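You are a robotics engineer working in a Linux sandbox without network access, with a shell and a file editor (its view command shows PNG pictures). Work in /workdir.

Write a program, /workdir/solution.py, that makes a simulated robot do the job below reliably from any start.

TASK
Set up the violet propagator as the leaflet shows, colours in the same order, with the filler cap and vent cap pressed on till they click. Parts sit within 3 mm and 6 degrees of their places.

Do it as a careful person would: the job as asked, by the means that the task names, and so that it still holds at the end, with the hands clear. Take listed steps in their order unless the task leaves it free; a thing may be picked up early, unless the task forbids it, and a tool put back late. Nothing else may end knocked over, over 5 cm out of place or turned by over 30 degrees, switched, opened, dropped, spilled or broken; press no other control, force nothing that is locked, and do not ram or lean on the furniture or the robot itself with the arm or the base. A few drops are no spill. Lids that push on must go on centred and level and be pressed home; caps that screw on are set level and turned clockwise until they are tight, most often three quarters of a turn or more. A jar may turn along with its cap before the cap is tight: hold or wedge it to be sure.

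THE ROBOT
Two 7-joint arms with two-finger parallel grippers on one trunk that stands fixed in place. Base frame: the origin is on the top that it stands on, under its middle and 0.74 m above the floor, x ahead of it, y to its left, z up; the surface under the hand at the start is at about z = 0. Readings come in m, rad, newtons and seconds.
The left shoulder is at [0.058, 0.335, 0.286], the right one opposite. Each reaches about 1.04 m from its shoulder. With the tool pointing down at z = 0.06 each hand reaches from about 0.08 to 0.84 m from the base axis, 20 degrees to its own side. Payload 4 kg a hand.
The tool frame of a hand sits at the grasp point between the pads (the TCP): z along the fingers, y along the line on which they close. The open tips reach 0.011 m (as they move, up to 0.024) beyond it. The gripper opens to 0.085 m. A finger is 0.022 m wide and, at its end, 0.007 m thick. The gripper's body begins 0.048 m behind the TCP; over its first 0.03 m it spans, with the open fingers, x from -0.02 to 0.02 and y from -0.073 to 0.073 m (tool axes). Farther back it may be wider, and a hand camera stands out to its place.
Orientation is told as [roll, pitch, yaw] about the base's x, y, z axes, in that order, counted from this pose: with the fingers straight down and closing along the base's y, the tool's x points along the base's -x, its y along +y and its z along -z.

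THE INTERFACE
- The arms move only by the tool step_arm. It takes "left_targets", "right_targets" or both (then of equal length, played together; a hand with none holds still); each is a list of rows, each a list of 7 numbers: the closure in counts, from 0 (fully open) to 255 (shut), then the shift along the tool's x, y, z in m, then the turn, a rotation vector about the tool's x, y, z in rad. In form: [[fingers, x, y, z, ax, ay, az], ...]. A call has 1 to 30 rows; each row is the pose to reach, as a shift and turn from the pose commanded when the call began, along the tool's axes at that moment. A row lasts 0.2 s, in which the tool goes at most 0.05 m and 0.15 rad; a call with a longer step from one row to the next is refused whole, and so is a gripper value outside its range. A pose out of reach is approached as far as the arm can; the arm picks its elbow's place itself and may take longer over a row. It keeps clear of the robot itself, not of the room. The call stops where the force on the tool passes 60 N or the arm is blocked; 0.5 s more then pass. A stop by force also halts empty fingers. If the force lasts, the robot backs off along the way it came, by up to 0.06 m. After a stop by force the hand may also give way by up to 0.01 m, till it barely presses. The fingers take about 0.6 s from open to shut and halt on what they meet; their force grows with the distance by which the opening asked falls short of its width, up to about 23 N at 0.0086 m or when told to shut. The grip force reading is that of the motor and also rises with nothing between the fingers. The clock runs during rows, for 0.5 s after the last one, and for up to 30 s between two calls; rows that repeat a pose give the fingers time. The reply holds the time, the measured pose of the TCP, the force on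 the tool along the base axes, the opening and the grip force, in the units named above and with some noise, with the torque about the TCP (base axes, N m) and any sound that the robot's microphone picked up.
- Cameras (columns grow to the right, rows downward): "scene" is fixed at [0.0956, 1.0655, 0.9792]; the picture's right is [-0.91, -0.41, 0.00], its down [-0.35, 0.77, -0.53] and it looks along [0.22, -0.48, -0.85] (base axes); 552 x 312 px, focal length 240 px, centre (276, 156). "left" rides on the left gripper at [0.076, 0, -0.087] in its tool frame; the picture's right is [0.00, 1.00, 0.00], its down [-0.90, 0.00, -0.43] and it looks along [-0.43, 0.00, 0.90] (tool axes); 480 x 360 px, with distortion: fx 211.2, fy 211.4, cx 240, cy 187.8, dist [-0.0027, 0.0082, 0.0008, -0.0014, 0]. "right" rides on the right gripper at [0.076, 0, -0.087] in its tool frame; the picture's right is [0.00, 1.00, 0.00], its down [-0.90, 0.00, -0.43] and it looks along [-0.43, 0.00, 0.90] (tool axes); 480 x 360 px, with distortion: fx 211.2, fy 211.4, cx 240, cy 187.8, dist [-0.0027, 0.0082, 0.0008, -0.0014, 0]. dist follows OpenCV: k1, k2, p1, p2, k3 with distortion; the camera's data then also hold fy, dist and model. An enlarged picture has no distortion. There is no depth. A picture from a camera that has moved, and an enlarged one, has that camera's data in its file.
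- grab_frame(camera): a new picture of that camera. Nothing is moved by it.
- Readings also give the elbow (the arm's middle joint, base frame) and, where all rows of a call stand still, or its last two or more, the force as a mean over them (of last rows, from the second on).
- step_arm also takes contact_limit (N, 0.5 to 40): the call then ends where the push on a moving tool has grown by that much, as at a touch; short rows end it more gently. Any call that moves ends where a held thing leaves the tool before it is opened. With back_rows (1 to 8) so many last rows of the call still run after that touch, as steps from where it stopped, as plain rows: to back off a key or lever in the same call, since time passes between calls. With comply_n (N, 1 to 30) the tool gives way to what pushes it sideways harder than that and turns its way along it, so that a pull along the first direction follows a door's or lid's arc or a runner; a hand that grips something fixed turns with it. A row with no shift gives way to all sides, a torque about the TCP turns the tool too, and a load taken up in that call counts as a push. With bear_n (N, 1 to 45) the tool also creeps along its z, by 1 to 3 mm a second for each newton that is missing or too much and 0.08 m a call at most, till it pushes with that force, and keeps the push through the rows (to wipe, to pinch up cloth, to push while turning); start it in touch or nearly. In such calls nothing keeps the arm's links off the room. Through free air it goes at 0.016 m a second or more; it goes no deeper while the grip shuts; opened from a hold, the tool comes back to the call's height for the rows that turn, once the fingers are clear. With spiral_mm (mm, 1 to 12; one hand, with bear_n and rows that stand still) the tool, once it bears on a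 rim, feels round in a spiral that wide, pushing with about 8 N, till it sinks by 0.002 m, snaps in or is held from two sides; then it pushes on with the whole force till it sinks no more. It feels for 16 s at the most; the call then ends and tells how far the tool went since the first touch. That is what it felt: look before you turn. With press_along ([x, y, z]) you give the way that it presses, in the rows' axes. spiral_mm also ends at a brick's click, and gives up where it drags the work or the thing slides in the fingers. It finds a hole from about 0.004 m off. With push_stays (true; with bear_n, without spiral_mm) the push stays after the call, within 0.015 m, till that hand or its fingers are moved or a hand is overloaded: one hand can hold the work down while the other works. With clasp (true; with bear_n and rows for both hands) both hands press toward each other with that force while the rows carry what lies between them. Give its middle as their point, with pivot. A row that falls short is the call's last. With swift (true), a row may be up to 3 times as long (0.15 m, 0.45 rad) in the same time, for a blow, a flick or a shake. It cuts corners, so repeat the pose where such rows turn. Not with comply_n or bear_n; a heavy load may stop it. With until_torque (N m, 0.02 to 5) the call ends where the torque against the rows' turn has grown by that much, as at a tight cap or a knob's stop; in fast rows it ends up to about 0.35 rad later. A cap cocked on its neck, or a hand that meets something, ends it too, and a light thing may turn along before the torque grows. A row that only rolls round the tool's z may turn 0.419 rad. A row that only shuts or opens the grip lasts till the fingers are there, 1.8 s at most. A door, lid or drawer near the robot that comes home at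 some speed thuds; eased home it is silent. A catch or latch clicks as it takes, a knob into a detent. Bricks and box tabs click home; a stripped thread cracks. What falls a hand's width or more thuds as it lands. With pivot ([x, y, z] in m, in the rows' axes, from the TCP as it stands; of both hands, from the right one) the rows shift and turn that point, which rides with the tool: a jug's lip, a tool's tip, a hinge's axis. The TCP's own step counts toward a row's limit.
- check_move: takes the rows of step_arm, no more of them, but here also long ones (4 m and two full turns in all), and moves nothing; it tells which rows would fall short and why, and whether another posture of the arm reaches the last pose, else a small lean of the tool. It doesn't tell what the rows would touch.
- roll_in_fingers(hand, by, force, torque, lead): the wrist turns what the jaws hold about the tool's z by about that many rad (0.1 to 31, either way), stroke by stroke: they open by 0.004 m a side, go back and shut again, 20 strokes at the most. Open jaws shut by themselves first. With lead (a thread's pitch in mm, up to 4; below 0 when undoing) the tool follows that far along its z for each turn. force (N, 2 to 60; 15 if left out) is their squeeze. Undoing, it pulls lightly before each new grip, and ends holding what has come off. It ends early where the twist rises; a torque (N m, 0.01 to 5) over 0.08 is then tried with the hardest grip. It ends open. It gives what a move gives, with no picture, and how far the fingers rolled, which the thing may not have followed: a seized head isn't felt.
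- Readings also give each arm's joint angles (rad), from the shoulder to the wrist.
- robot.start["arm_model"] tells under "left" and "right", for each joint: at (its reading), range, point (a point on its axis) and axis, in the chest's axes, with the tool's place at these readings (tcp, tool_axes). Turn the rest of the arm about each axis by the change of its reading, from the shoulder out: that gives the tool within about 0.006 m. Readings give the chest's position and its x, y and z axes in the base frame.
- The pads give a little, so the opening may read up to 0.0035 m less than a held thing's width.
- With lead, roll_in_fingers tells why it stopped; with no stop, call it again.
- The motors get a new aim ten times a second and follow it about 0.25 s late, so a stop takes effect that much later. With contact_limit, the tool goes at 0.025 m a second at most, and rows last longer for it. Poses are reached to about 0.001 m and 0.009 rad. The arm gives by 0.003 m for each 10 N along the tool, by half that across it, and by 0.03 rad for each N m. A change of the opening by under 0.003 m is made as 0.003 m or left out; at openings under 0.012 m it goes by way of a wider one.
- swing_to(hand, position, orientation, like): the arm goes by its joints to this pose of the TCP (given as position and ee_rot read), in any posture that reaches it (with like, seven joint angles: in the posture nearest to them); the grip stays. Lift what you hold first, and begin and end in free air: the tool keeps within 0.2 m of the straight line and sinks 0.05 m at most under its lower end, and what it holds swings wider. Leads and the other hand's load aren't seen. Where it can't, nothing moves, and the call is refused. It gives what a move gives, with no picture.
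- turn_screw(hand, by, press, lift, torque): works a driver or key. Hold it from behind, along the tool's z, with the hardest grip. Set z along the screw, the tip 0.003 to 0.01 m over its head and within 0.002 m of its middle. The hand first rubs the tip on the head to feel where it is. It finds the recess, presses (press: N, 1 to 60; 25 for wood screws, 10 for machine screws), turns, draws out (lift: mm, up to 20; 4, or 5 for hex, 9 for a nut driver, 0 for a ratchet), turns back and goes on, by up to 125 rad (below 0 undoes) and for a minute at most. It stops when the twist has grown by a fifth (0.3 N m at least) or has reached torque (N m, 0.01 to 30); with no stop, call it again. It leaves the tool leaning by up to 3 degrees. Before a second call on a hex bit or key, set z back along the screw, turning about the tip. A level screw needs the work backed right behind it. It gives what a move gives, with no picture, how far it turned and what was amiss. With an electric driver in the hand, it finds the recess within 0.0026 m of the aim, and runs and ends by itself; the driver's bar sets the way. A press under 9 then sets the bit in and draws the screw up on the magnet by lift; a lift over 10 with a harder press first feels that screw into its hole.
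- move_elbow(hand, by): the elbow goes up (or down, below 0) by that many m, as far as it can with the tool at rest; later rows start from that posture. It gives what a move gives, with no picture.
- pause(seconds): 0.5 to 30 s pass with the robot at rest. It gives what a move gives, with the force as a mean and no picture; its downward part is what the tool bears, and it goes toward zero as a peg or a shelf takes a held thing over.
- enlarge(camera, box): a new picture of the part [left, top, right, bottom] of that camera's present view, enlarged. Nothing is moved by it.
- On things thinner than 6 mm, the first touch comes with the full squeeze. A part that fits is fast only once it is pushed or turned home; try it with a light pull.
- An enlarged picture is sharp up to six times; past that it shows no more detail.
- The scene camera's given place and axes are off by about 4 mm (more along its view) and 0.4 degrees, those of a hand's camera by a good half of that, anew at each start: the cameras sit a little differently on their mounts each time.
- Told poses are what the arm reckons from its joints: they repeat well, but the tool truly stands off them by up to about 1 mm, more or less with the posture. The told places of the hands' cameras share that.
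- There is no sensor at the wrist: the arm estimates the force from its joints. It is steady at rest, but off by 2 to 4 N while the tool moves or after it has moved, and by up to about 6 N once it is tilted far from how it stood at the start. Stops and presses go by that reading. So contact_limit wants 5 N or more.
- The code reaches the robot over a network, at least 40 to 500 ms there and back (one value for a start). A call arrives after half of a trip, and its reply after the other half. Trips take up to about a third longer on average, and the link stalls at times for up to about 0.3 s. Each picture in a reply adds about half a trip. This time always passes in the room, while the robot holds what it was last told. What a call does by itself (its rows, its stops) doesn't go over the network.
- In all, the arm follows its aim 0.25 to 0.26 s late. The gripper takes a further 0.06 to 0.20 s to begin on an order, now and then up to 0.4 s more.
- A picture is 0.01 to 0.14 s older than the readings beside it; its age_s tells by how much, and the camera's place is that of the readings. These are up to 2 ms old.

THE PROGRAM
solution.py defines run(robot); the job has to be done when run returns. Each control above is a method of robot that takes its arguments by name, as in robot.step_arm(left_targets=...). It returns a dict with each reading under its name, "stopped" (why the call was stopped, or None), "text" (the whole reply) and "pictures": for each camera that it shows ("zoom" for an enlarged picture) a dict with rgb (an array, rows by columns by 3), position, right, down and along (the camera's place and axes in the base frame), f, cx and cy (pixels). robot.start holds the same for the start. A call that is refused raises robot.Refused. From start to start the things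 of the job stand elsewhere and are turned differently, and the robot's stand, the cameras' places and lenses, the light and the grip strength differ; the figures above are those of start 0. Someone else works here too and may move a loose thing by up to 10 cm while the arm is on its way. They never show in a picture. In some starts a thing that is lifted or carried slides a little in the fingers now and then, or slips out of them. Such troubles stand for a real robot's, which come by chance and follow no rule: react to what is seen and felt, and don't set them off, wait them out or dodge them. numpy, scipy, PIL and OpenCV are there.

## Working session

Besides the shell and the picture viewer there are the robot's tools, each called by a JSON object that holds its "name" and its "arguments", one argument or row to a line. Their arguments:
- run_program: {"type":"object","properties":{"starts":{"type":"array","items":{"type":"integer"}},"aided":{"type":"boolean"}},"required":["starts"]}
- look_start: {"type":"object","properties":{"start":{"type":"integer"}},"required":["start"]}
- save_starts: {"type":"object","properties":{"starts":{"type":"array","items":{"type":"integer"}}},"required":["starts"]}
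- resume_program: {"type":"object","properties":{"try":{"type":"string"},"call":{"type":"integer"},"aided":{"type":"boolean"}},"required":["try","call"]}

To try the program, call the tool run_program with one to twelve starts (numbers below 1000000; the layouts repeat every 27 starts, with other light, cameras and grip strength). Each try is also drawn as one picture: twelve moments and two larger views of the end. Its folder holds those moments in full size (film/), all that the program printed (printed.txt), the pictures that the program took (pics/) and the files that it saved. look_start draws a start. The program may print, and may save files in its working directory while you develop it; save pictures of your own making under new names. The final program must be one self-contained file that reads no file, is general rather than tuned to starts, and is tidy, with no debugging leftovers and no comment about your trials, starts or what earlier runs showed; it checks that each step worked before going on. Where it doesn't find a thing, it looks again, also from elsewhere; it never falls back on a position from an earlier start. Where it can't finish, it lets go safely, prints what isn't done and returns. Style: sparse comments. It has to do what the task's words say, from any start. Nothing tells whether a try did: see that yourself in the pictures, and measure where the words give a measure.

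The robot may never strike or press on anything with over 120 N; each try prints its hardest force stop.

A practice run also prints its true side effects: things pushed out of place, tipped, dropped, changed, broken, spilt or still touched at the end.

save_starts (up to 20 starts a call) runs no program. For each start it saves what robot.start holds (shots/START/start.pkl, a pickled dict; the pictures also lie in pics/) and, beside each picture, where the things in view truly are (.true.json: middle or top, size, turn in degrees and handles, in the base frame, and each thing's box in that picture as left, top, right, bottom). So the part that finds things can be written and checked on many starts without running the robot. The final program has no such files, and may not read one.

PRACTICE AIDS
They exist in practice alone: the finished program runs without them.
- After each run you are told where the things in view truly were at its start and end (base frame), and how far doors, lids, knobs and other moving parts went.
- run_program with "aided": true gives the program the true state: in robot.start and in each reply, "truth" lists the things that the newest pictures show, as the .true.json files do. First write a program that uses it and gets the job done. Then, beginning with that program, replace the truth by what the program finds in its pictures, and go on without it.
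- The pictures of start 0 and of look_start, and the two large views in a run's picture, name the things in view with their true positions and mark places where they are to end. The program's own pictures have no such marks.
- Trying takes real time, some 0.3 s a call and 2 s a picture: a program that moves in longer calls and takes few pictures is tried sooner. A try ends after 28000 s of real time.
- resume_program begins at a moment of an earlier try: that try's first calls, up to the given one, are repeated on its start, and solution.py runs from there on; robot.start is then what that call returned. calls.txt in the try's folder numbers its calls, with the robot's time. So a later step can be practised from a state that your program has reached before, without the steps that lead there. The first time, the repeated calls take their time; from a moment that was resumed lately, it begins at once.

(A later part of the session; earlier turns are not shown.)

```bash
cd /workdir; cat src/c_sight.py src/d_scene.py
```

```text
# ---------------------------------------------------------------- pictures

# Colours as log(red / green) and log(blue / green), counted from those of the table.
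PALETTE = (("wood", 0, 0), ("wood", 0.1, -0.2), ("grey", -0.13, 0.22), ("grey", -0.18, 0.36),
           ("green", -0.45, -0.03), ("green", -0.5, -0.45), ("green", -0.65, 0.15),
           ("blue", -0.38, 0.6), ("blue", -0.55, 0.9), ("purple", 0.2, 0.66), ("purple", 0.38, 1.0),
           ("pink", 0.27, 0.32), ("pink", 0.5, 0.45), ("red", 0.58, 0.03), ("red", 1.0, 0.15),
           ("yellow", 0.05, -0.7))


def camera_pose(picture):
    axes = np.column_stack([picture["right"], picture["down"], picture["along"]])
    return frame(picture["position"], Rotation.from_matrix(axes).as_matrix())


class Camera:
    """What has been learnt about a hand's camera: its seat and the table's colour in it."""

    def __init__(self):
        self.fix, self.table, self.calibrated = np.eye(4), None, False

    def learn_table(self, views, spots):
        tints = np.vstack([v.at(v.tint, spots[v.shows(spots)]) for v in views])
        self.table = np.median(tints[tints[:, 0] - tints[:, 2] > 0.15], 0)


class View:
    def __init__(self, picture, camera, width):
        rgb = np.asarray(picture["rgb"], np.float32)
        self.camera, self.size = camera, np.array(rgb.shape[1::-1])
        self.f, self.centre = picture["f"], np.array([picture["cx"], picture["cy"]]) - 0.5
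        self.told = camera_pose(picture)
        self.tool = self.told @ inv(MOUNT)
        self.hand = hand_solids(round(width / MM))[:9]
        self.tint = np.log(cv2.GaussianBlur(rgb, (0, 0), 0.5 + self.f / 1200) + 3)
        self.tone = cv2.GaussianBlur(np.sqrt(rgb + 4), (0, 0), 1.0)

    @property
    def pose(self):
        return self.told @ self.camera.fix

    @property
    def eye(self):
        return self.pose[:3, 3]

    @cached_property
    def open(self):
        return ~self.paint(self.hand, self.tool, 3 * MM)

    @cached_property
    def colours(self):
        tint = self.tint - self.camera.table
        red, blue = tint[..., 0] - tint[..., 1], tint[..., 2] - tint[..., 1]
        nearest = np.argmin([(red - r) ** 2 + (blue - b) ** 2 for _, r, b in PALETTE], 0)
        names = np.array([entry[0] for entry in PALETTE])
        masks = {name: (names == name)[nearest] for name in names}
        masks["label"] = np.any([masks[name] for name in ORDER], 0)
        return masks

    def project(self, points):
        pose = self.pose
        local = (points - pose[:3, 3]) @ pose[:3, :3]
        return local[..., :2] / np.maximum(local[..., 2:], 5 * MM) * self.f + self.centre

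    def ground(self, pixels, z):
        rays = np.c_[(pixels - self.centre) / self.f, np.ones(len(pixels))] @ self.pose[:3, :3].T
        return self.eye + rays * (z - self.eye[2]) / np.minimum(rays[:, 2:], -0.05)

    def at(self, image, points):
        column, row = np.round(self.project(points)).astype(int).T
        return image[row, column]

    def frames(self, points, border=4):
        pixels = self.project(points)
        return ((pixels > border) & (pixels < self.size - 1 - border)).all(-1)

    def shows(self, points, things=()):
        """Which points lie in the picture with neither the hand nor things before them."""
        shown = self.frames(points)
        for solids, pose, grow in [(self.hand, self.tool, 1.5 * MM)] + list(things):
            back = inv(pose)
            eye = apply(back, self.eye)
            for solid in solids:
                shown[shown] = solid.entry(eye, apply(back, points[shown]), grow) == 1
        return shown

    def paint(self, solids, pose, grow=0.0):
        mask = np.zeros(self.size[::-1], np.uint8)
        for solid in solids:
            self.fill(mask, apply(pose, solid.corners + grow * solid.outward), 1)
        return mask > 0

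    def fill(self, mask, corners, value):
        pixels = np.round(np.clip(self.project(corners), -2e4, 2e4) * 8).astype(np.int32)
        cv2.fillConvexPoly(mask, cv2.convexHull(pixels), value, shift=3)

    def scan(self, image, pixels, across, steps):
        """The picture along short lines through the pixels."""
        line = pixels[:, None] + across[:, None] * steps[:, None]
        along = (across[:, ::-1] * (-1, 1))[:, None]
        return sum(cv2.remap(image, (line + along * side).astype(np.float32), None, cv2.INTER_LINEAR,
                             borderMode=cv2.BORDER_REPLICATE) for side in (-2.5, 0, 2.5)) / 3


# ---------------------------------------------------------------- fitting shapes

class Edges:
    """The edges in a picture that lie near points on a shape's own edges."""

    def __init__(self, fit, view, reach):
        eye, self.middle = apply(inv(fit.pose), view.eye), apply(fit.pose, fit.shape.middle)
        points, along = fit.shape.edge_points(eye, max(4 * norm(self.middle - view.eye) / view.f, 0.8 * MM))
        points, along = apply(fit.pose, points), along @ fit.pose[:3, :3].T
        shown = view.shows(points, fit.blockers)
        self.fit, self.view, self.points, self.count = fit, view, points[shown], shown.sum()
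        if self.count < 6:
            return
        local = apply(inv(view.pose), self.points)
        plane = np.cross(local, along[shown] @ view.pose[:3, :3])
        plane /= norm(plane[:, :2], axis=1)[:, None] + 1e-12
        self.normal, self.pixel = plane @ view.pose[:3, :3].T, local[:, 2] / view.f
        self.blur = np.maximum(0.5 * self.pixel, 0.15 * MM)
        self.by_shape = np.c_[self.normal, np.cross(self.points - self.middle, self.normal)]
        self.by_camera = -np.c_[plane, np.cross(local, plane)]
        self.span = max(2, int(np.ceil(reach / np.median(self.pixel))))
        self.steps, self.line = np.arange(-self.span, self.span + 1), (view.project(self.points), plane[:, :2])
        tone = view.scan(view.tone, *self.line, np.arange(-self.span - 2, self.span + 3))
        slope = norm(tone[:, 2:] - tone[:, :-2], axis=2)
        before, here, after = slope[:, :-2], slope[:, 1:-1], slope[:, 2:]
        self.peaks = here * ((here >= before) & (here > after))
        self.fine = np.clip(0.5 * (before - after) / np.minimum(before - 2 * here + after, -1e-6), -0.5, 0.5)

    def nearest(self):
        """For each point, the way to the likeliest edge and how clear that is."""
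        liking = np.sqrt(self.peaks) * np.exp(-0.5 * (self.steps / (0.6 * self.span)) ** 2)
        best = np.arange(self.count), liking.argmax(1)
        return (self.steps[best[1]] + self.fine[best]) * self.pixel, np.clip(2 * self.peaks[best] - 0.5, 0, 1)

    def merits(self, moves, slack):
        """How clear an edge each point lies on after each of the moves."""
        width = max(slack / np.median(self.pixel), 0.8)
        near = -0.5 * (np.arange(-int(3 * width), int(3 * width) + 1) / width) ** 2
        merit = grey_dilation(0.7 * np.log(np.clip(self.peaks - 0.2, 1e-9, 2)), structure=near[None],
                              mode="constant", cval=-20)
        steps = np.round(moves @ self.by_shape.T / self.pixel).astype(int) + self.span + 1
        merits = np.pad(np.exp(merit), ((0, 0), (1, 1)))[np.arange(self.count), np.clip(steps, 0, 2 * self.span + 2)]
        if self.fit.colour and self.inward.any():
            change = self.colour_change(moves, width)
            merits[:, self.inward != 0] = merits[:, self.inward != 0] * (1 + 0.8 * change) + 1.5 * change
        return merits

    @cached_property
    def inward(self):
        """For each point, the side on which the shape's colour lies; 0 where both sides are alike."""
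        back = inv(self.fit.pose)
        first, second = (self.fit.shape.coloured(apply(back, self.view.eye), apply(back, self.points + way * self.normal))[0]
                         for way in (-0.5 * MM, 0.5 * MM))
        return second.astype(int) - first

    def colour_change(self, moves, width):
        """How much more of the shape's colour lies inside its outline than outside."""
        view, outline = self.view, self.inward != 0
        own = cv2.GaussianBlur(view.colours[self.fit.colour].astype(np.float32), (0, 0), 0.7 * width)
        points, (_, across) = self.points[outline], self.line
        pixels = view.project(points + moves[:, None, :3] + np.cross(moves[:, None, 3:], points - self.middle))
        inward = (across * self.inward[:, None])[outline] * max(np.clip(view.f / 200, 2, 4), width)
        inside, outside = (cv2.remap(own, (pixels + side).astype(np.float32), None, cv2.INTER_LINEAR)
                           for side in (inward, -inward))
        return inside - outside


class Fit:
    """A shape's pose, moved till its edges lie on those in the pictures.

    give tells how far it may stray from rest, along and about the given axes or else its own.
    """

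    def __init__(self, shape, colour, pose, give, blockers=(), rest=None, axes=None):
        self.shape, self.colour, self.pose, self.blockers = shape, colour, pose, list(blockers)
        self.rest = pose if rest is None else rest
        axes = np.kron(np.eye(2), self.rest[:3, :3] if axes is None else axes)
        self.firmness = axes / np.array(give, float) ** 2 @ axes.T
        self.support, self.share, self.score = 0.0, 1.0, 0.0

    def strayed(self):
        middle = self.shape.middle
        return np.r_[apply(self.pose, middle) - apply(self.rest, middle), turn_of(self.pose @ inv(self.rest))]

    def move(self, step):
        middle = frame(apply(self.pose, self.shape.middle))
        self.pose = middle @ twist(step) @ inv(middle) @ self.pose

    def edges(self, views, reach):
        return [edges for edges in (Edges(self, view, reach) for view in views) if edges.count >= 6]

    def explore(self, views, reach):
        """Tries many moves of up to reach at once, and makes the best."""
        found, dice = self.edges(views, 1.5 * reach), np.random.default_rng(0)
        if not found:
            return
        firmness = self.firmness + np.diag(np.repeat([1.6 / reach, 0.8 * self.shape.length / reach], 3) ** 2)
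        root = np.linalg.cholesky(inv(firmness))
        # Edges that run in a rare direction count for more.
        slopes = np.vstack([edges.by_shape for edges in found])
        weights = np.sum(slopes @ inv(slopes.T @ slopes / MM ** 2 + firmness) * slopes, 1) ** 0.7
        best = -np.linalg.solve(firmness, self.firmness @ self.strayed())[None]
        for spread in (1, 0.4, 0.2, 0.1, 0.05):
            moves = np.vstack([best, best[np.arange(1500) % len(best)] + spread * dice.normal(size=(1500, 6)) @ root.T])
            off = moves + self.strayed()
            merit = np.hstack([edges.merits(moves, 0.25 * MM + 0.12 * spread * reach) for edges in found]) @ weights / weights.sum()
            order = np.argsort(0.01 * np.sum(off @ self.firmness * off, 1) - merit)
            best = moves[order[:int(60 * spread) + 5]]
        self.move(best[0])

    def refine(self, views, reaches, camera=None):
        """Draws the edges onto the nearest ones; with camera, its seat on the hand is fitted too."""
        seat = np.repeat([3 * MM, 0.006], 3) if camera else np.full(6, 1e-9)
        firmness = block_diag(self.firmness, np.diag(1 / seat ** 2))
        for reach in reaches:
            rows = [(*edges.nearest(), edges.blur, np.full(edges.count, min(1, 60 / edges.count)),
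                     np.c_[edges.by_shape, edges.by_camera]) for edges in self.edges(views, reach)]
            if not rows:
                return
            misfit, weight, blur, share, slope = map(np.concatenate, zip(*rows))
            off = np.r_[self.strayed(), np.r_[camera.fix[:3, 3], turn_of(camera.fix)] if camera else np.zeros(6)]
            step, scale = np.zeros(12), np.maximum(reach / 2.5, 1.5 * blur)
            for _ in range(8):
                trust = weight * share / (1 + ((misfit - slope @ step) / scale) ** 2) ** 2 / blur ** 2
                step = np.linalg.solve(slope.T @ (slope * trust[:, None]) + firmness,
                                       slope.T @ (trust * misfit) - firmness @ off)
            self.support = np.sum((np.abs(misfit - slope @ step) < 2.5 * blur) & (weight > 0.2)) / max(len(misfit), 20)
            self.move(step[:6])
            if camera:
                camera.fix = camera.fix @ twist(step[6:])

    def settle(self, views, reach):
        self.explore(views, reach)
        if reach > 3 * MM:
            self.explore(views, 2 * MM)
        self.refine(views, (0.9 * MM, 0.6 * MM, 0.6 * MM))


def overlap(shape, colour, pose, views, ignored):
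    """How well the shape's outline covers its colour, from 0 to 1."""
    both = either = 0
    for view, skip in zip(views, ignored):
        if not view.frames(apply(pose, shape.corners)).any():
            continue
        mask = np.zeros(view.size[::-1], np.uint8)
        view.fill(mask, apply(pose, shape.corners + 9 * MM * np.sign(shape.corners - shape.middle)), 1)
        left, upper, wide, high = cv2.boundingRect(mask)
        for solid in shape.solids:
            view.fill(mask, apply(pose, solid.corners), 2)
        for x, y, radius, _, top in shape.wells / MM:
            if apply(inv(pose), view.eye)[2] > top * MM:
                view.fill(mask, apply(pose, ring(x, y, radius, top)), 1)
        window = np.s_[upper:upper + high, left:left + wide]
        mask, match = mask[window] * ~skip[window], view.colours[colour][window]
        both += np.sum((mask == 2) & match)
        either += np.sum((mask == 2) | ((mask == 1) & match))
    return both / (either + 10)


def climb(score, pose, stride, swing):
    """Shifts and turns pose on the table while its score grows."""
    best = score(pose)
    while stride > 1.2 * MM:
        tries = [shifted(pose, stride * way) for way in np.array([[1, 0, 0], [-1, 0, 0], [0, 1, 0], [0, -1, 0]])]
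        if swing:
            tries += [frame(pose[:3, 3], turn(UP * way * stride * swing) @ pose[:3, :3]) for way in (1, -1)]
        scores = [score(other) for other in tries]
        if max(scores) > best:
            best, pose = max(scores), tries[np.argmax(scores)]
        else:
            stride /= 2
    return best, pose


def blobs(view, mask, z):
    """Patches of a mask as they lie at height z: middle, direction and length."""
    mask = (mask & view.open).astype(np.uint8)
    count, labels = cv2.connectedComponents(cv2.dilate(mask, np.ones((3, 3), np.uint8)))
    labels *= mask
    for k in np.flatnonzero(np.bincount(labels.ravel(), minlength=count)[1:] >= 5) + 1:
        points = view.ground(np.argwhere(labels == k)[:, ::-1], z)[:, :2]
        middle, sides, angle = cv2.minAreaRect(points.astype(np.float32))
        yield np.array(middle), np.radians(angle + 90 * (sides[1] > sides[0])), max(sides)


# ---------------------------------------------------------------- the things on the table

STANDING = (0.02, 0.02, 0.3 * MM, 0.003, 0.003, 0.2)
LEANING = (0.02, 0.02, 0.3 * MM, 0.1, 0.04, 0.05)
SEATED = (2 * MM, 2 * MM, 2 * MM, 0.05, 0.05, 0.05)
KNOWN = (1 * MM, 1 * MM, 0.3 * MM, 0.001, 0.001, 0.001)
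< truncated lines 298-332 >
...iddle)

    @property
    def corners(self):
        return apply(self.pose, self.shape.corners)

    @property
    def handle(self):
        """Points round the piece of it that the fingers take."""
        pinch = np.array(self.pinch) * MM
        near = NECK.corners if self.shape is DOME else self.shape.corners
        return apply(self.pose, pinch + 1.2 * (near - pinch).clip(-0.06, 0.06))

    @property
    def overhead(self):
        """How far the hand has to rise from it to be clear."""
        return self.shape.high[2] - self.pinch[2] * MM + 0.022

    def nearest(self, pose):
        """Of the poses that are alike to this one, that which is turned most like its own."""
        return max((pose @ flat(0, 0, 0, angle) for angle in self.alike),
                   key=lambda other: other[:3, 0] @ self.pose[:3, 0])

    def grasp(self, yaw, pitch):
        """The tool's pose on it."""
        pose = tool((0, 0, 0), yaw, pitch)
        tips = np.array(self.pinch) * MM + UP * 10 * MM * abs(np.sin(pitch))
        return shifted(pose, tips - pose[:3, 2] * tip_reach(self.width * MM))


def kit():
    """The parts in the order in which the leaflet puts them together, the trough first."""
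    things = [Thing("trough", TROUGH, "green", HALF_TURN),
              Thing("holder", HOLDER, "grey", pinch=(0, 14, 45), width=7.6, grasps=(np.pi / 2, -np.pi / 2),
                    support="trough", seat=(0, 0, 4), entry=47, clear=70, play=(1, 1))]
    things += [Thing(f"{colour} pot", POT, colour, ROUND, pinch=(0, 0, 37), width=52,
                     support="holder", seat=(x, HOLE_Y, 6.7), entry=36, clear=55, play=(1.5, 1.5))
               for colour, x in zip(ORDER, PLACES_X)]
    things += [Thing(f"{colour} label", LABEL, colour, HALF_TURN, foot=8 * MM, pinch=(0, 0, 27), width=2,
                     support="holder", seat=(x, SLOT_Y, 40), entry=14, clear=35, play=(1, 0.3))
               for colour, x in zip(ORDER, PLACES_X)]
    return things + [
        Thing("filler cap", FILLER, "red", ROUND, pinch=(0, 0, 7), width=23.6,
              support="holder", seat=(0, FILLER_Y, 40), entry=10, clear=35, play=(0.5, 0.5), home=5, clicks=True),
        Thing("dome", DOME, None, HALF_TURN, pinch=(0, 0, 78), width=34, grasps=ROUND[:12],
              support="trough", seat=(0, 0, 40), entry=9, clear=70, play=(0.5, 0.5), home=2.5, blind=True),
        Thing("vent cap", VENT, "green", ROUND, pinch=(0, 0, 3), width=38,
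              support="dome", seat=(0, 0, 87.3), entry=10, clear=62, play=(0.5, 0.5), home=4, blind=True, clicks=True)]


def colour_share(fit, views):
    """The share of a shape's visible surface that has its colour."""
    hits, back = [], inv(fit.pose)
    for view in views:
        outline = np.clip(view.project(apply(fit.pose, fit.shape.corners)), 0, view.size - 1)
        pixels = np.stack(np.meshgrid(*np.linspace(outline.min(0), outline.max(0), 32)[1:-1].T), -1).reshape(-1, 2)
        met, points = fit.shape.coloured(apply(back, view.eye), apply(back, view.ground(pixels, 0)))
        points = apply(fit.pose, points[met])
        hits += list(view.at(view.colours[fit.colour], points[view.shows(points, fit.blockers)]))
    return np.sum(hits) / max(len(hits), 8)


def best_covers(shape, colour, starts, views, skip, turning):
    """Distinct poses at which the shape covers its colour best, with their scores."""
    def score(pose):
        return overlap(shape, colour, pose, views, skip)

    swing, kept = 3 / shape.length * turning, []
    found = [climb(score, pose, min(shape.length / 5, 0.03), swing)
             for pose in sorted(starts, key=score, reverse=True)[:8 + 4 * turning]]
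    for value, pose in sorted(found, key=lambda entry: -entry[0]):
        if all(gap(pose, other) > 0.01 or turning and np.cos(yaw_of(pose) - yaw_of(other)) < 0.9 for _, other in kept):
            kept.append((value, pose))
    return kept[:3]


def rim_search(views, skip, centre, radius, half_x, half_y):
    """Poses at which a pale outline of this size lies on the table, the best first."""
    cell = 3 * MM
    count = int(radius / cell)
    axis = np.arange(-count, count + 1) * cell
    grid = np.stack([*np.meshgrid(axis + centre[0], axis + centre[1]), np.full((len(axis),) * 2, cell / 2)], -1)
    total, weight = np.zeros((2, len(axis), len(axis)), np.float32)
    for view, hidden in zip(views, skip):
        pixels = view.project(grid).astype(np.float32)
        pale = cv2.remap(view.tint[..., 2] - view.tint[..., 0] * 0.8, pixels, None, cv2.INTER_LINEAR)
        ridge = cv2.morphologyEx(cv2.GaussianBlur(pale, (0, 0), 0.8), cv2.MORPH_TOPHAT, np.ones((7, 7)))
        shown = cv2.erode(cv2.remap(1 - hidden.astype(np.float32), pixels, None, cv2.INTER_NEAREST), np.ones((5, 5)))
        shown /= norm(grid - view.eye, axis=2) ** 3
        total += np.minimum(ridge, 0.15) * shown
        weight += shown
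    ridge = total / (weight + 1e-6)
    ridge -= cv2.blur(ridge, (9, 9)) * (weight > 0)
    a, b, found = round(half_x / cell), round(half_y / cell), []
    for degrees in range(0, 180, 2):
        rotation = cv2.getRotationMatrix2D((count, count), degrees, 1)
        turned = cv2.warpAffine(ridge, rotation, ridge.shape)
        long = cv2.dilate(cv2.blur(turned, (a, 1)), np.ones((3, 1)))
        short = cv2.dilate(cv2.blur(turned, (1, 2 * b)), np.ones((1, 3)))
        sides = [np.roll(long, (j * b, i * a // 2), (0, 1)) for i in (-1, 1) for j in (-1, 1)]
        sides += [np.roll(short, i * a, 1) for i in (-1, 1)]
        score = sum(np.sqrt(np.maximum(side, 0)) for side in sides)
        _, best, _, where = cv2.minMaxLoc(score)
        x, y = (cv2.invertAffineTransform(rotation) @ (*where, 1) - count) * cell + centre[:2]
        found.append((best, flat(x, y, 0, np.radians(degrees))))
    return sorted(found, key=lambda entry: -entry[0])


def raised_points(views):
    """Points above the table that two pictures agree on."""
    sift, features, points = cv2.SIFT_create(contrastThreshold=0.02), [], [np.zeros((0, 3))]
    for view in views:
        grey = cv2.normalize(view.tint.mean(2), None, 0, 255, cv2.NORM_MINMAX, cv2.CV_8U)
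        spots, marks = sift.detectAndCompute(grey, view.open.astype(np.uint8))
        if len(spots) > 2:
            rays = np.c_[(cv2.KeyPoint_convert(spots) - view.centre) / view.f, np.ones(len(spots))]
            features.append((view.eye, (rays / norm(rays, axis=1)[:, None]) @ view.pose[:3, :3].T, marks))
    for (eye_a, rays_a, marks_a), (eye_b, rays_b, marks_b) in itertools.combinations(features, 2):
        pairs = np.array([(m.queryIdx, m.trainIdx) for m, n in cv2.BFMatcher().knnMatch(marks_a, marks_b, 2)
                          if m.distance < 0.8 * n.distance], int).reshape(-1, 2)
        a, b = rays_a[pairs[:, 0]], rays_b[pairs[:, 1]]
        normal = np.cross(a, b)
        sine = norm(normal, axis=1) + 1e-9
        far = np.sum(np.cross(eye_b - eye_a, b) * normal, 1) / sine ** 2
        met = (np.abs(normal @ (eye_b - eye_a)) / sine < 4 * MM) & (sine > 0.12) & (far > 0.1) & (far < 1.0)
        points.append((eye_a + a * far[:, None])[met])
    points = np.vstack(points)
    return points[(points[:, 2] > 0.02) & (points[:, 2] < 0.28)]


def leaflets_among(points):
    """Leaning sheets through the points: the pose of each foot's middle, and its half width."""
    found = []
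    while len(points) > 12:
        best = np.zeros(len(points), bool)
        for yaw in np.radians(np.arange(360)):
            depth = points @ (-np.sin(yaw), np.cos(yaw), -LEAN)
            near = np.abs(depth[:, None] - depth[::1 + len(depth) // 60]) < 7 * MM
            if near.sum(0).max() > best.sum():
                best, best_yaw = near[:, near.sum(0).argmax()], yaw
        along = points @ (np.cos(best_yaw), np.sin(best_yaw), 0)
        window = best & (np.abs(along - along[best, None] - 0.2) < 0.21)
        best = window[window.sum(1).argmax()]
        if best.sum() < 12 or np.ptp(points[best, 2]) < 0.08:
            break
        depth = points @ (-np.sin(best_yaw), np.cos(best_yaw), -LEAN)
        slope, offset = np.polyfit(along[best], depth[best], 1)
        low, high = along[best].min(), along[best].max()
        middle = (low + high) / 2
        pose = flat(0, 0, 0, best_yaw) @ flat(middle, offset + slope * middle, 0, slope)
        found.append((pose, np.clip(0.41 - (high - low) / 2, 0.21, 0.26)))
        points = points[np.abs(apply(inv(pose), points)[:, 0]) > 0.25]
    return found


class Scene:
    def __init__(self):
        self.things = {thing.name: thing for thing in kit() + [Thing("stand", STAND, "wood")]}
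        self.leaflets, self.clutter, self.visited = [], [], []

    def __getitem__(self, name):
        return self.things[name]

    def others(self, *left_out):
        return [thing for thing in self.things.values() if thing.pose is not None and thing not in left_out]

    def seat(self, thing):
        return self[thing.support].pose @ flat(*np.array(thing.seat) * MM)

    def place(self, thing, pose):
        """Notes where a thing is, and so where those are that move with it."""
        if thing.rides and (thing.shape is not LABEL or gap(pose, thing.pose) > 8 * MM):
            change = level(pose, 0) @ inv(level(thing.pose, 0))
            for other in self.others(thing):
                if other.rides == thing.rides:
                    other.pose = change @ other.pose
        thing.pose = pose
        self.visited.append(thing.corners[:, :2])

    def blockers(self, thing, pose):
        return [(other.shape.cover, other.pose, 0.3 * MM if other.held else 1 * MM) for other in self.others(thing)
                if gap(other.pose, pose) < (other.shape.length + thing.shape.length) / 2 + 0.12]

    def fit(self, thing, pose, views, reach, give=None, rest=None, axes=None, shape=None):
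        give = give or (LEANING if thing.shape is LABEL else STANDING)
        rest = level(pose, thing.foot) if rest is None else rest
        fit = Fit(shape or thing.shape, thing.colour, pose, give, self.blockers(thing, pose), rest, axes)
        fit.settle(views, reach)
        dome = self["dome"]
        if thing.colour and not (thing.shape is TROUGH and (dome.held or dome.done)):
            fit.share = colour_share(fit, views)
        fit.score = fit.support ** 3 * fit.share ** 0.5
        return fit

    def taken(self, view, thing):
        """The pixels that the hand, a leaflet or another thing like this one accounts for."""
        mask = ~view.open
        for pose, half in self.leaflets:
            mask |= view.paint([sheet(half)], pose)
        for other in self.others(thing):
            if thing.colour in (other.colour, None) or other.shape is POT and thing.colour in ("green", "grey"):
                mask |= view.paint(other.shape.cover + other.shape.solids, other.pose, 3 * MM)
        return mask

    def search(self, thing, views, centre, radius):
        """Fits of a thing that stands within radius of centre, the likeliest first."""
        shape, skip = thing.shape, [self.taken(view, thing) for view in views]
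        if shape is DOME:
            found = rim_search(views, skip, centre, radius + 0.18, 162 * MM, 54 * MM)[:1]
        else:
            starts, z = [], thing.foot + 0.75 * shape.high[2]
            for view, hidden in zip(views, skip):
                own, light = view.colours[thing.colour] & ~hidden, (view.tint - view.camera.table).mean(2)
                patches = [own & (light < limit) for limit in ((9, -0.15, -0.5) if thing.colour == "grey" else (9,))]
                for middle, yaw, length in itertools.chain(*(blobs(view, patch, z) for patch in patches)):
                    pose = flat(*middle, thing.foot, yaw)
                    if (0.25 < length / shape.length < 2.4 and norm(middle - centre[:2]) < radius + shape.length / 2
                            and all(gap(pose, other) > 8 * MM for other in starts)):
                        starts.append(pose)
            turns = {HOLDER: (0, np.pi), LABEL: (0, 1.05, 2.1)}.get(shape, (0,))
            starts = [pose @ flat(0, 0, 0, angle) for pose in starts for angle in turns]
            found = best_covers(shape, thing.colour, starts, views, skip, not thing.round)
        fits = []
        for score, pose in found:
            fits.append(self.fit(thing, pose, views, 6 * MM))
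            fits[-1].score *= score
        return sorted(fits, key=lambda fit: -fit.score)

    def search_labels(self, views, centre, radius):
        """Finds the labels as the row in which their stand holds them."""
        skip, starts = [], []
        for view in views:
            skip.append(~view.open)
            for pot in self.others():
                if pot.shape is POT:
                    skip[-1] |= view.paint(POT.cover, pot.pose, 3 * MM)
            spots = [(colour, middle) for colour in ORDER
                     for middle, _, length in blobs(view, view.colours[colour] & ~skip[-1], 0.045)
                     if length < 0.05 and norm(middle - centre[:2]) < radius]
            for (colour_a, a), (colour_b, b) in itertools.combinations(spots, 2):
                steps = round(norm(b - a) / 0.04)
                if 1 <= steps <= 3 and colour_a != colour_b:
                    pose = flat(*(a + b) / 2, 8 * MM, np.arctan2(*(b - a)[::-1]))
                    starts += [pose @ flat(0.04 * (k - (3 - steps) / 2), 0) for k in range(4 - steps)]
        best = 0.9
        for _, row in best_covers(ROW, "label", starts, views, skip, True):
            places = [row @ flat(x * MM, 0) for x in STAND_X]
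            scores = np.sqrt([[overlap(LABEL, colour, place, views, skip) for place in places] for colour in ORDER])
            match = linear_sum_assignment(scores, maximize=True)
            if scores[match].sum() > best:
                best = scores[match].sum()
                for colour, k in zip(ORDER, match[1]):
                    self[f"{colour} label"].pose, self[f"{colour} label"].rides = places[k], "stand"
                self["stand"].pose, self["stand"].rides = shifted(row, -UP * 8 * MM), "stand"
        return best > 0.9

    def search_clutter(self, views, bases):
        """Coloured things that are no part of the kit, as spots on the table."""
        spots = np.mgrid[-0.3:0.8:0.01, -0.6:1.3:0.01, 0.015:0.02].reshape(3, -1).T
        seen, strange = np.zeros((2, len(spots)))
        for view in views:
            known = ~view.open | view.paint(MAST + bases, np.eye(4))
            for pose, half in self.leaflets:
                known |= view.paint([sheet(half)], pose)
            for thing in self.others():
                known |= view.paint(thing.shape.cover + thing.shape.solids, thing.pose, 6 * MM)
            shown = view.frames(spots)
            shown[shown] = ~view.at(known, spots[shown])
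            seen += shown
            strange[shown] += view.at(view.colours["yellow"] | view.colours["green"], spots[shown])
        self.clutter = list(spots[(strange > 0.5 * seen) & (strange > 1), :2])
```

```bash
cd /workdir; sed -n 1,50p src/d_scene.py; cat src/e_room.py
```

```text
# ---------------------------------------------------------------- the things on the table

STANDING = (0.02, 0.02, 0.3 * MM, 0.003, 0.003, 0.2)
LEANING = (0.02, 0.02, 0.3 * MM, 0.1, 0.04, 0.05)
SEATED = (2 * MM, 2 * MM, 2 * MM, 0.05, 0.05, 0.05)
KNOWN = (1 * MM, 1 * MM, 0.3 * MM, 0.001, 0.001, 0.001)
ROUND, HALF_TURN = np.arange(24) * np.pi / 12, (0, np.pi)


@dataclass(eq=False)
class Thing:
    """A thing of the kit. Sizes are in mm, in its own frame, or in its support's for seat."""

    name: str
    shape: Shape
    colour: str = None
    alike: tuple = (0,)        # turns that make no difference to it
    foot: float = 0.0          # the height at which it stands, in metres
    pinch: tuple = None        # the lowest place for the finger tips
    width: float = 0.0         # between the fingers
    grasps: tuple = (0,)       # turns of the hand
    support: str = None
    seat: tuple = None
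    entry: float = 0.0         # the height over its seat at which it is about to touch
    clear: float = 0.0         # the height over its seat at which it passes over the rest
    play: tuple = (1, 1)       # how far off it may come down, along x and y
    home: float = 3.5          # it is in, if it first bears no higher over its seat
    blind: bool = False        # it hides its seat when it is close to it
    clicks: bool = False
    pose: np.ndarray = None
    rides: str = None          # the thing that it moves with
    held: bool = False
    done: bool = False

    @property
    def round(self):
        return self.alike is ROUND

    @property
    def middle(self):
        return apply(self.pose, self.shape.middle)

    @property
    def corners(self):
        return apply(self.pose, self.shape.corners)

    @property
    def handle(self):


# ---------------------------------------------------------------- keeping clear

class Room:
    """What one arm has to keep clear of, as maps of heights with ever wider margins."""

    CORNER, CELLS = np.array([-0.8, -1.2]), (2000, 2800)
    COSTS = {25: 0.0, 15: 0.1, 8: 0.4, 4: 1.0, 2: 2.0, 0: 5.0}

    def __init__(self, scene, arm, other, left_out=()):
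        self.arm, self.other, self.dice = arm, other.body(other.joints), np.random.default_rng(0)
        blocks = [apply(thing.pose, solid.corners) for thing in scene.others(*left_out) for solid in thing.shape.bulk]
        blocks += [apply(pose, rect(0, 97 + z * LEAN / 2, half / MM, 97 - z * LEAN / 2, z + 12))
                   for pose, half in scene.leaflets for z in range(0, 265, 12)]
        blocks += [ring(*spot / MM, 20, 135) for spot in scene.clutter]
        self.walls = ConvexHull(np.vstack([block[:, :2] for block in blocks] + scene.visited)).equations
        blocks += [solid.corners for solid in MAST]
        blocks += [ring(*each.kin.shoulder[:2] / MM, 50, 340) for each in (arm, other)]
        outlines = sorted(((int(np.ceil(block[:, 2].max() / MM)), cv2.convexHull(self.cells(block)[:, ::-1].copy()))
                           for block in blocks), key=lambda entry: entry[0])
        self.heights = {}
        for margin in (55, *self.COSTS):
            self.heights[margin] = heights = np.zeros(self.CELLS, np.int16)
            for top, outline in outlines:
                cv2.fillConvexPoly(heights, outline, top)
                cv2.polylines(heights, [outline], True, top, max(1, 2 * margin))

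    def cells(self, points):
        return np.clip(np.round((points[:, :2] - self.CORNER) / MM), 0, np.array(self.CELLS) - 1).astype(np.int32)

    def free(self, points, margin, upward=1.0):
        i, j = self.cells(points).T
        return bool(np.all(points[:, 2] / MM - margin * upward > self.heights[margin][i, j]))

    def outside(self, points):
        """How far the points stand out of the space that is known to have no wall in it."""
        return max(0.0, (points[:, :2] @ self.walls[:, :2].T + self.walls[:, 2]).max())

    def arm_free(self, joints):
        body = self.arm.body(joints)
        return (norm(body[:, :2], axis=1).min() > 0.1 and cdist(body, self.other).min() > 0.125
                and self.free(body[24:-3], 55))

    def rate(self, pose, widths, lift):
        """The cost of having the hand at pose and straight above it, with the joint angles."""
        cost = 0.0
        for width in widths:
            hand = hand_points(round(width / MM))
            upward = np.clip((hand[:, 2].max() - hand[:, 2] - 0.01) / 0.05, 0, 1)
            points = apply(pose, hand)
            cost = max(cost, next((c for m, c in self.COSTS.items() if self.free(points, m, upward)), np.inf))
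        outside = self.outside(points[::20])
        if cost == np.inf or outside > 0.12:
            return np.inf, None
        postures = []
        for height in (0, lift):
            postures.append(self.arm.kin.posture(shifted(pose, UP * height)))
            if postures[-1] is None or not self.arm_free(postures[-1]):
                return np.inf, None
        spare = np.min(np.abs(np.array(postures)[:, :, None] - self.arm.kin.range))
        return cost + 20 * outside + 8 * max(0, 0.25 - spare) + 3 * max(0, 0.7 - postures[1][3]), postures[0]

    def passable(self, start, end, margin):
        arm = self.arm
        points = hand_points(round(arm.width / MM))[::2]
        if arm.held:
            points = np.vstack([points, apply(arm.grip, arm.held.shape.skin[::2])])
        count = int(np.max(np.abs(end - start) * (50, 50, 40, 40, 25, 25, 15)) * (15 / margin) ** 0.5) + 1
        for part in self.dice.permutation(np.linspace(0, 1, count + 1)):
            joints = start + part * (end - start)
            pose = arm.kin.forward(joints)[0]
            world = apply(pose, points)
            if (not self.free(world, margin) or self.outside(world[::20]) > 0.13 or not self.arm_free(joints)
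                    or arm.held and tilt_of(pose @ arm.grip @ inv(arm.pose @ arm.grip)) > 0.4):
                return False
        return True

    def waypoint(self, start, end):
        """A posture somewhere between two others, or None."""
        arm = self.arm
        along, turned = (arm.kin.forward(start + part * (end - start))[0] for part in self.dice.uniform(-0.1, 1.1, 2))
        if arm.held:
            turned = flat(0, 0, 0, yaw_of(turned) - yaw_of(arm.pose)) @ arm.pose
        bearing = arm.kin.bearing(along[:3, 3]) + self.dice.normal(0, 0.2)
        position = arm.kin.around(bearing, self.dice.uniform(0.14, 0.66), self.dice.uniform(0.12, 0.42))
        return arm.kin.posture(frame(position, turned[:3, :3]))

    def route(self, goal):
        """Postures that lead from over the hand's place to over the goal."""
        arm, ends = self.arm, []
        for pose in (arm.pose, goal):
            lifted = [(rise, arm.kin.posture(shifted(pose, UP * rise), 0.02)) for rise in (0, 0.03, 0.06, 0.1, 0.16, 0.24)]
            ends.append([(rise, joints) for rise, joints in lifted if joints is not None])
        ends[0] = [(0, arm.joints)] + [entry for entry in ends[0] if entry[0]]
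        for margin, extra in ((15, 0), (15, 100), (8, 250), (4, 250)) if ends[1] else ():
            entries = ends[0] + ends[1] + [(0, self.waypoint(arm.joints, ends[1][0][1])) for _ in range(extra)]
            role = [0] * len(ends[0]) + [1] * len(ends[1]) + [2] * extra
            kept = [k for k, (_, joints) in enumerate(entries) if joints is not None and self.passable(joints, joints, margin)]
            nodes = np.array([entries[k][1] for k in kept]).reshape(-1, 7)
            costs = np.full((len(kept) + 2,) * 2, np.inf)
            costs[:-2, :-2] = cdist(nodes, nodes, w=(1, 4, 1, 1, 0.5, 0.5, 0.3)) + 0.3
            for node, k in enumerate(kept):
                if role[k] < 2:
                    costs[node, role[k] - 2] = costs[role[k] - 2, node] = 0.01 + 6 * entries[k][0]
            checked = set()
            for _ in range(400):
                before = dijkstra(costs, indices=len(kept), return_predecessors=True)[1]
                if before[-1] < 0:
                    break
                path = [before[-1]]
                while before[path[0]] != len(kept):
                    path.insert(0, before[path[0]])
                for a, b in zip(path, path[1:]):
                    if (a, b) not in checked and not self.passable(nodes[a], nodes[b], margin):
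                        costs[a, b] = costs[b, a] = np.inf
                        break
                    checked.add((a, b))
                else:
                    return entries[kept[path[0]]][0], nodes[path]
        raise Trouble(f"the {arm.name} arm finds no free way")

    def travel(self, goal):
        arm = self.arm
        for _ in range(3):
            rise, knots = self.route(goal)
            if not rise:
                break
            arm.rise(rise)
        else:
            raise Trouble(f"the {arm.name} arm finds no way out")
        for start, end in zip(knots, knots[1:]):
            hops = int(np.max(np.abs(end - start) / (0.8, 0.8, 1.5, 1.2, 1.5, 1.5, 2.6))) + 1
            for joints in np.linspace(start, end, hops + 1)[1:]:
                arm.swing(joints)
        if gap(arm.pose, goal) > 4 * MM:
            arm.go(goal)

    def viewpoint(self, point, distance, dislike=lambda pose: 0):
        """A free pose of the tool that aims the camera at point."""
        options = []
        for yaw, pitch in itertools.product(np.arange(16) * np.pi / 8, (-0.3, 0, 0.25, 0.5, 0.75, 1.0)):
            pose = tool((0, 0, 0), yaw, pitch)
            pose[:3, 3] = point - apply(pose @ MOUNT, (0, -0.15 * distance, distance))
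            cost, joints = self.rate(pose, [self.arm.width], 0.02)
            if cost < 0.5:
                options.append((cost + dislike(pose) + 0.15 * norm(joints - self.arm.joints), len(options), pose))
        if not options:
            raise Trouble(f"the {self.arm.name} arm finds no place to look from")
        return min(options)[2]
```

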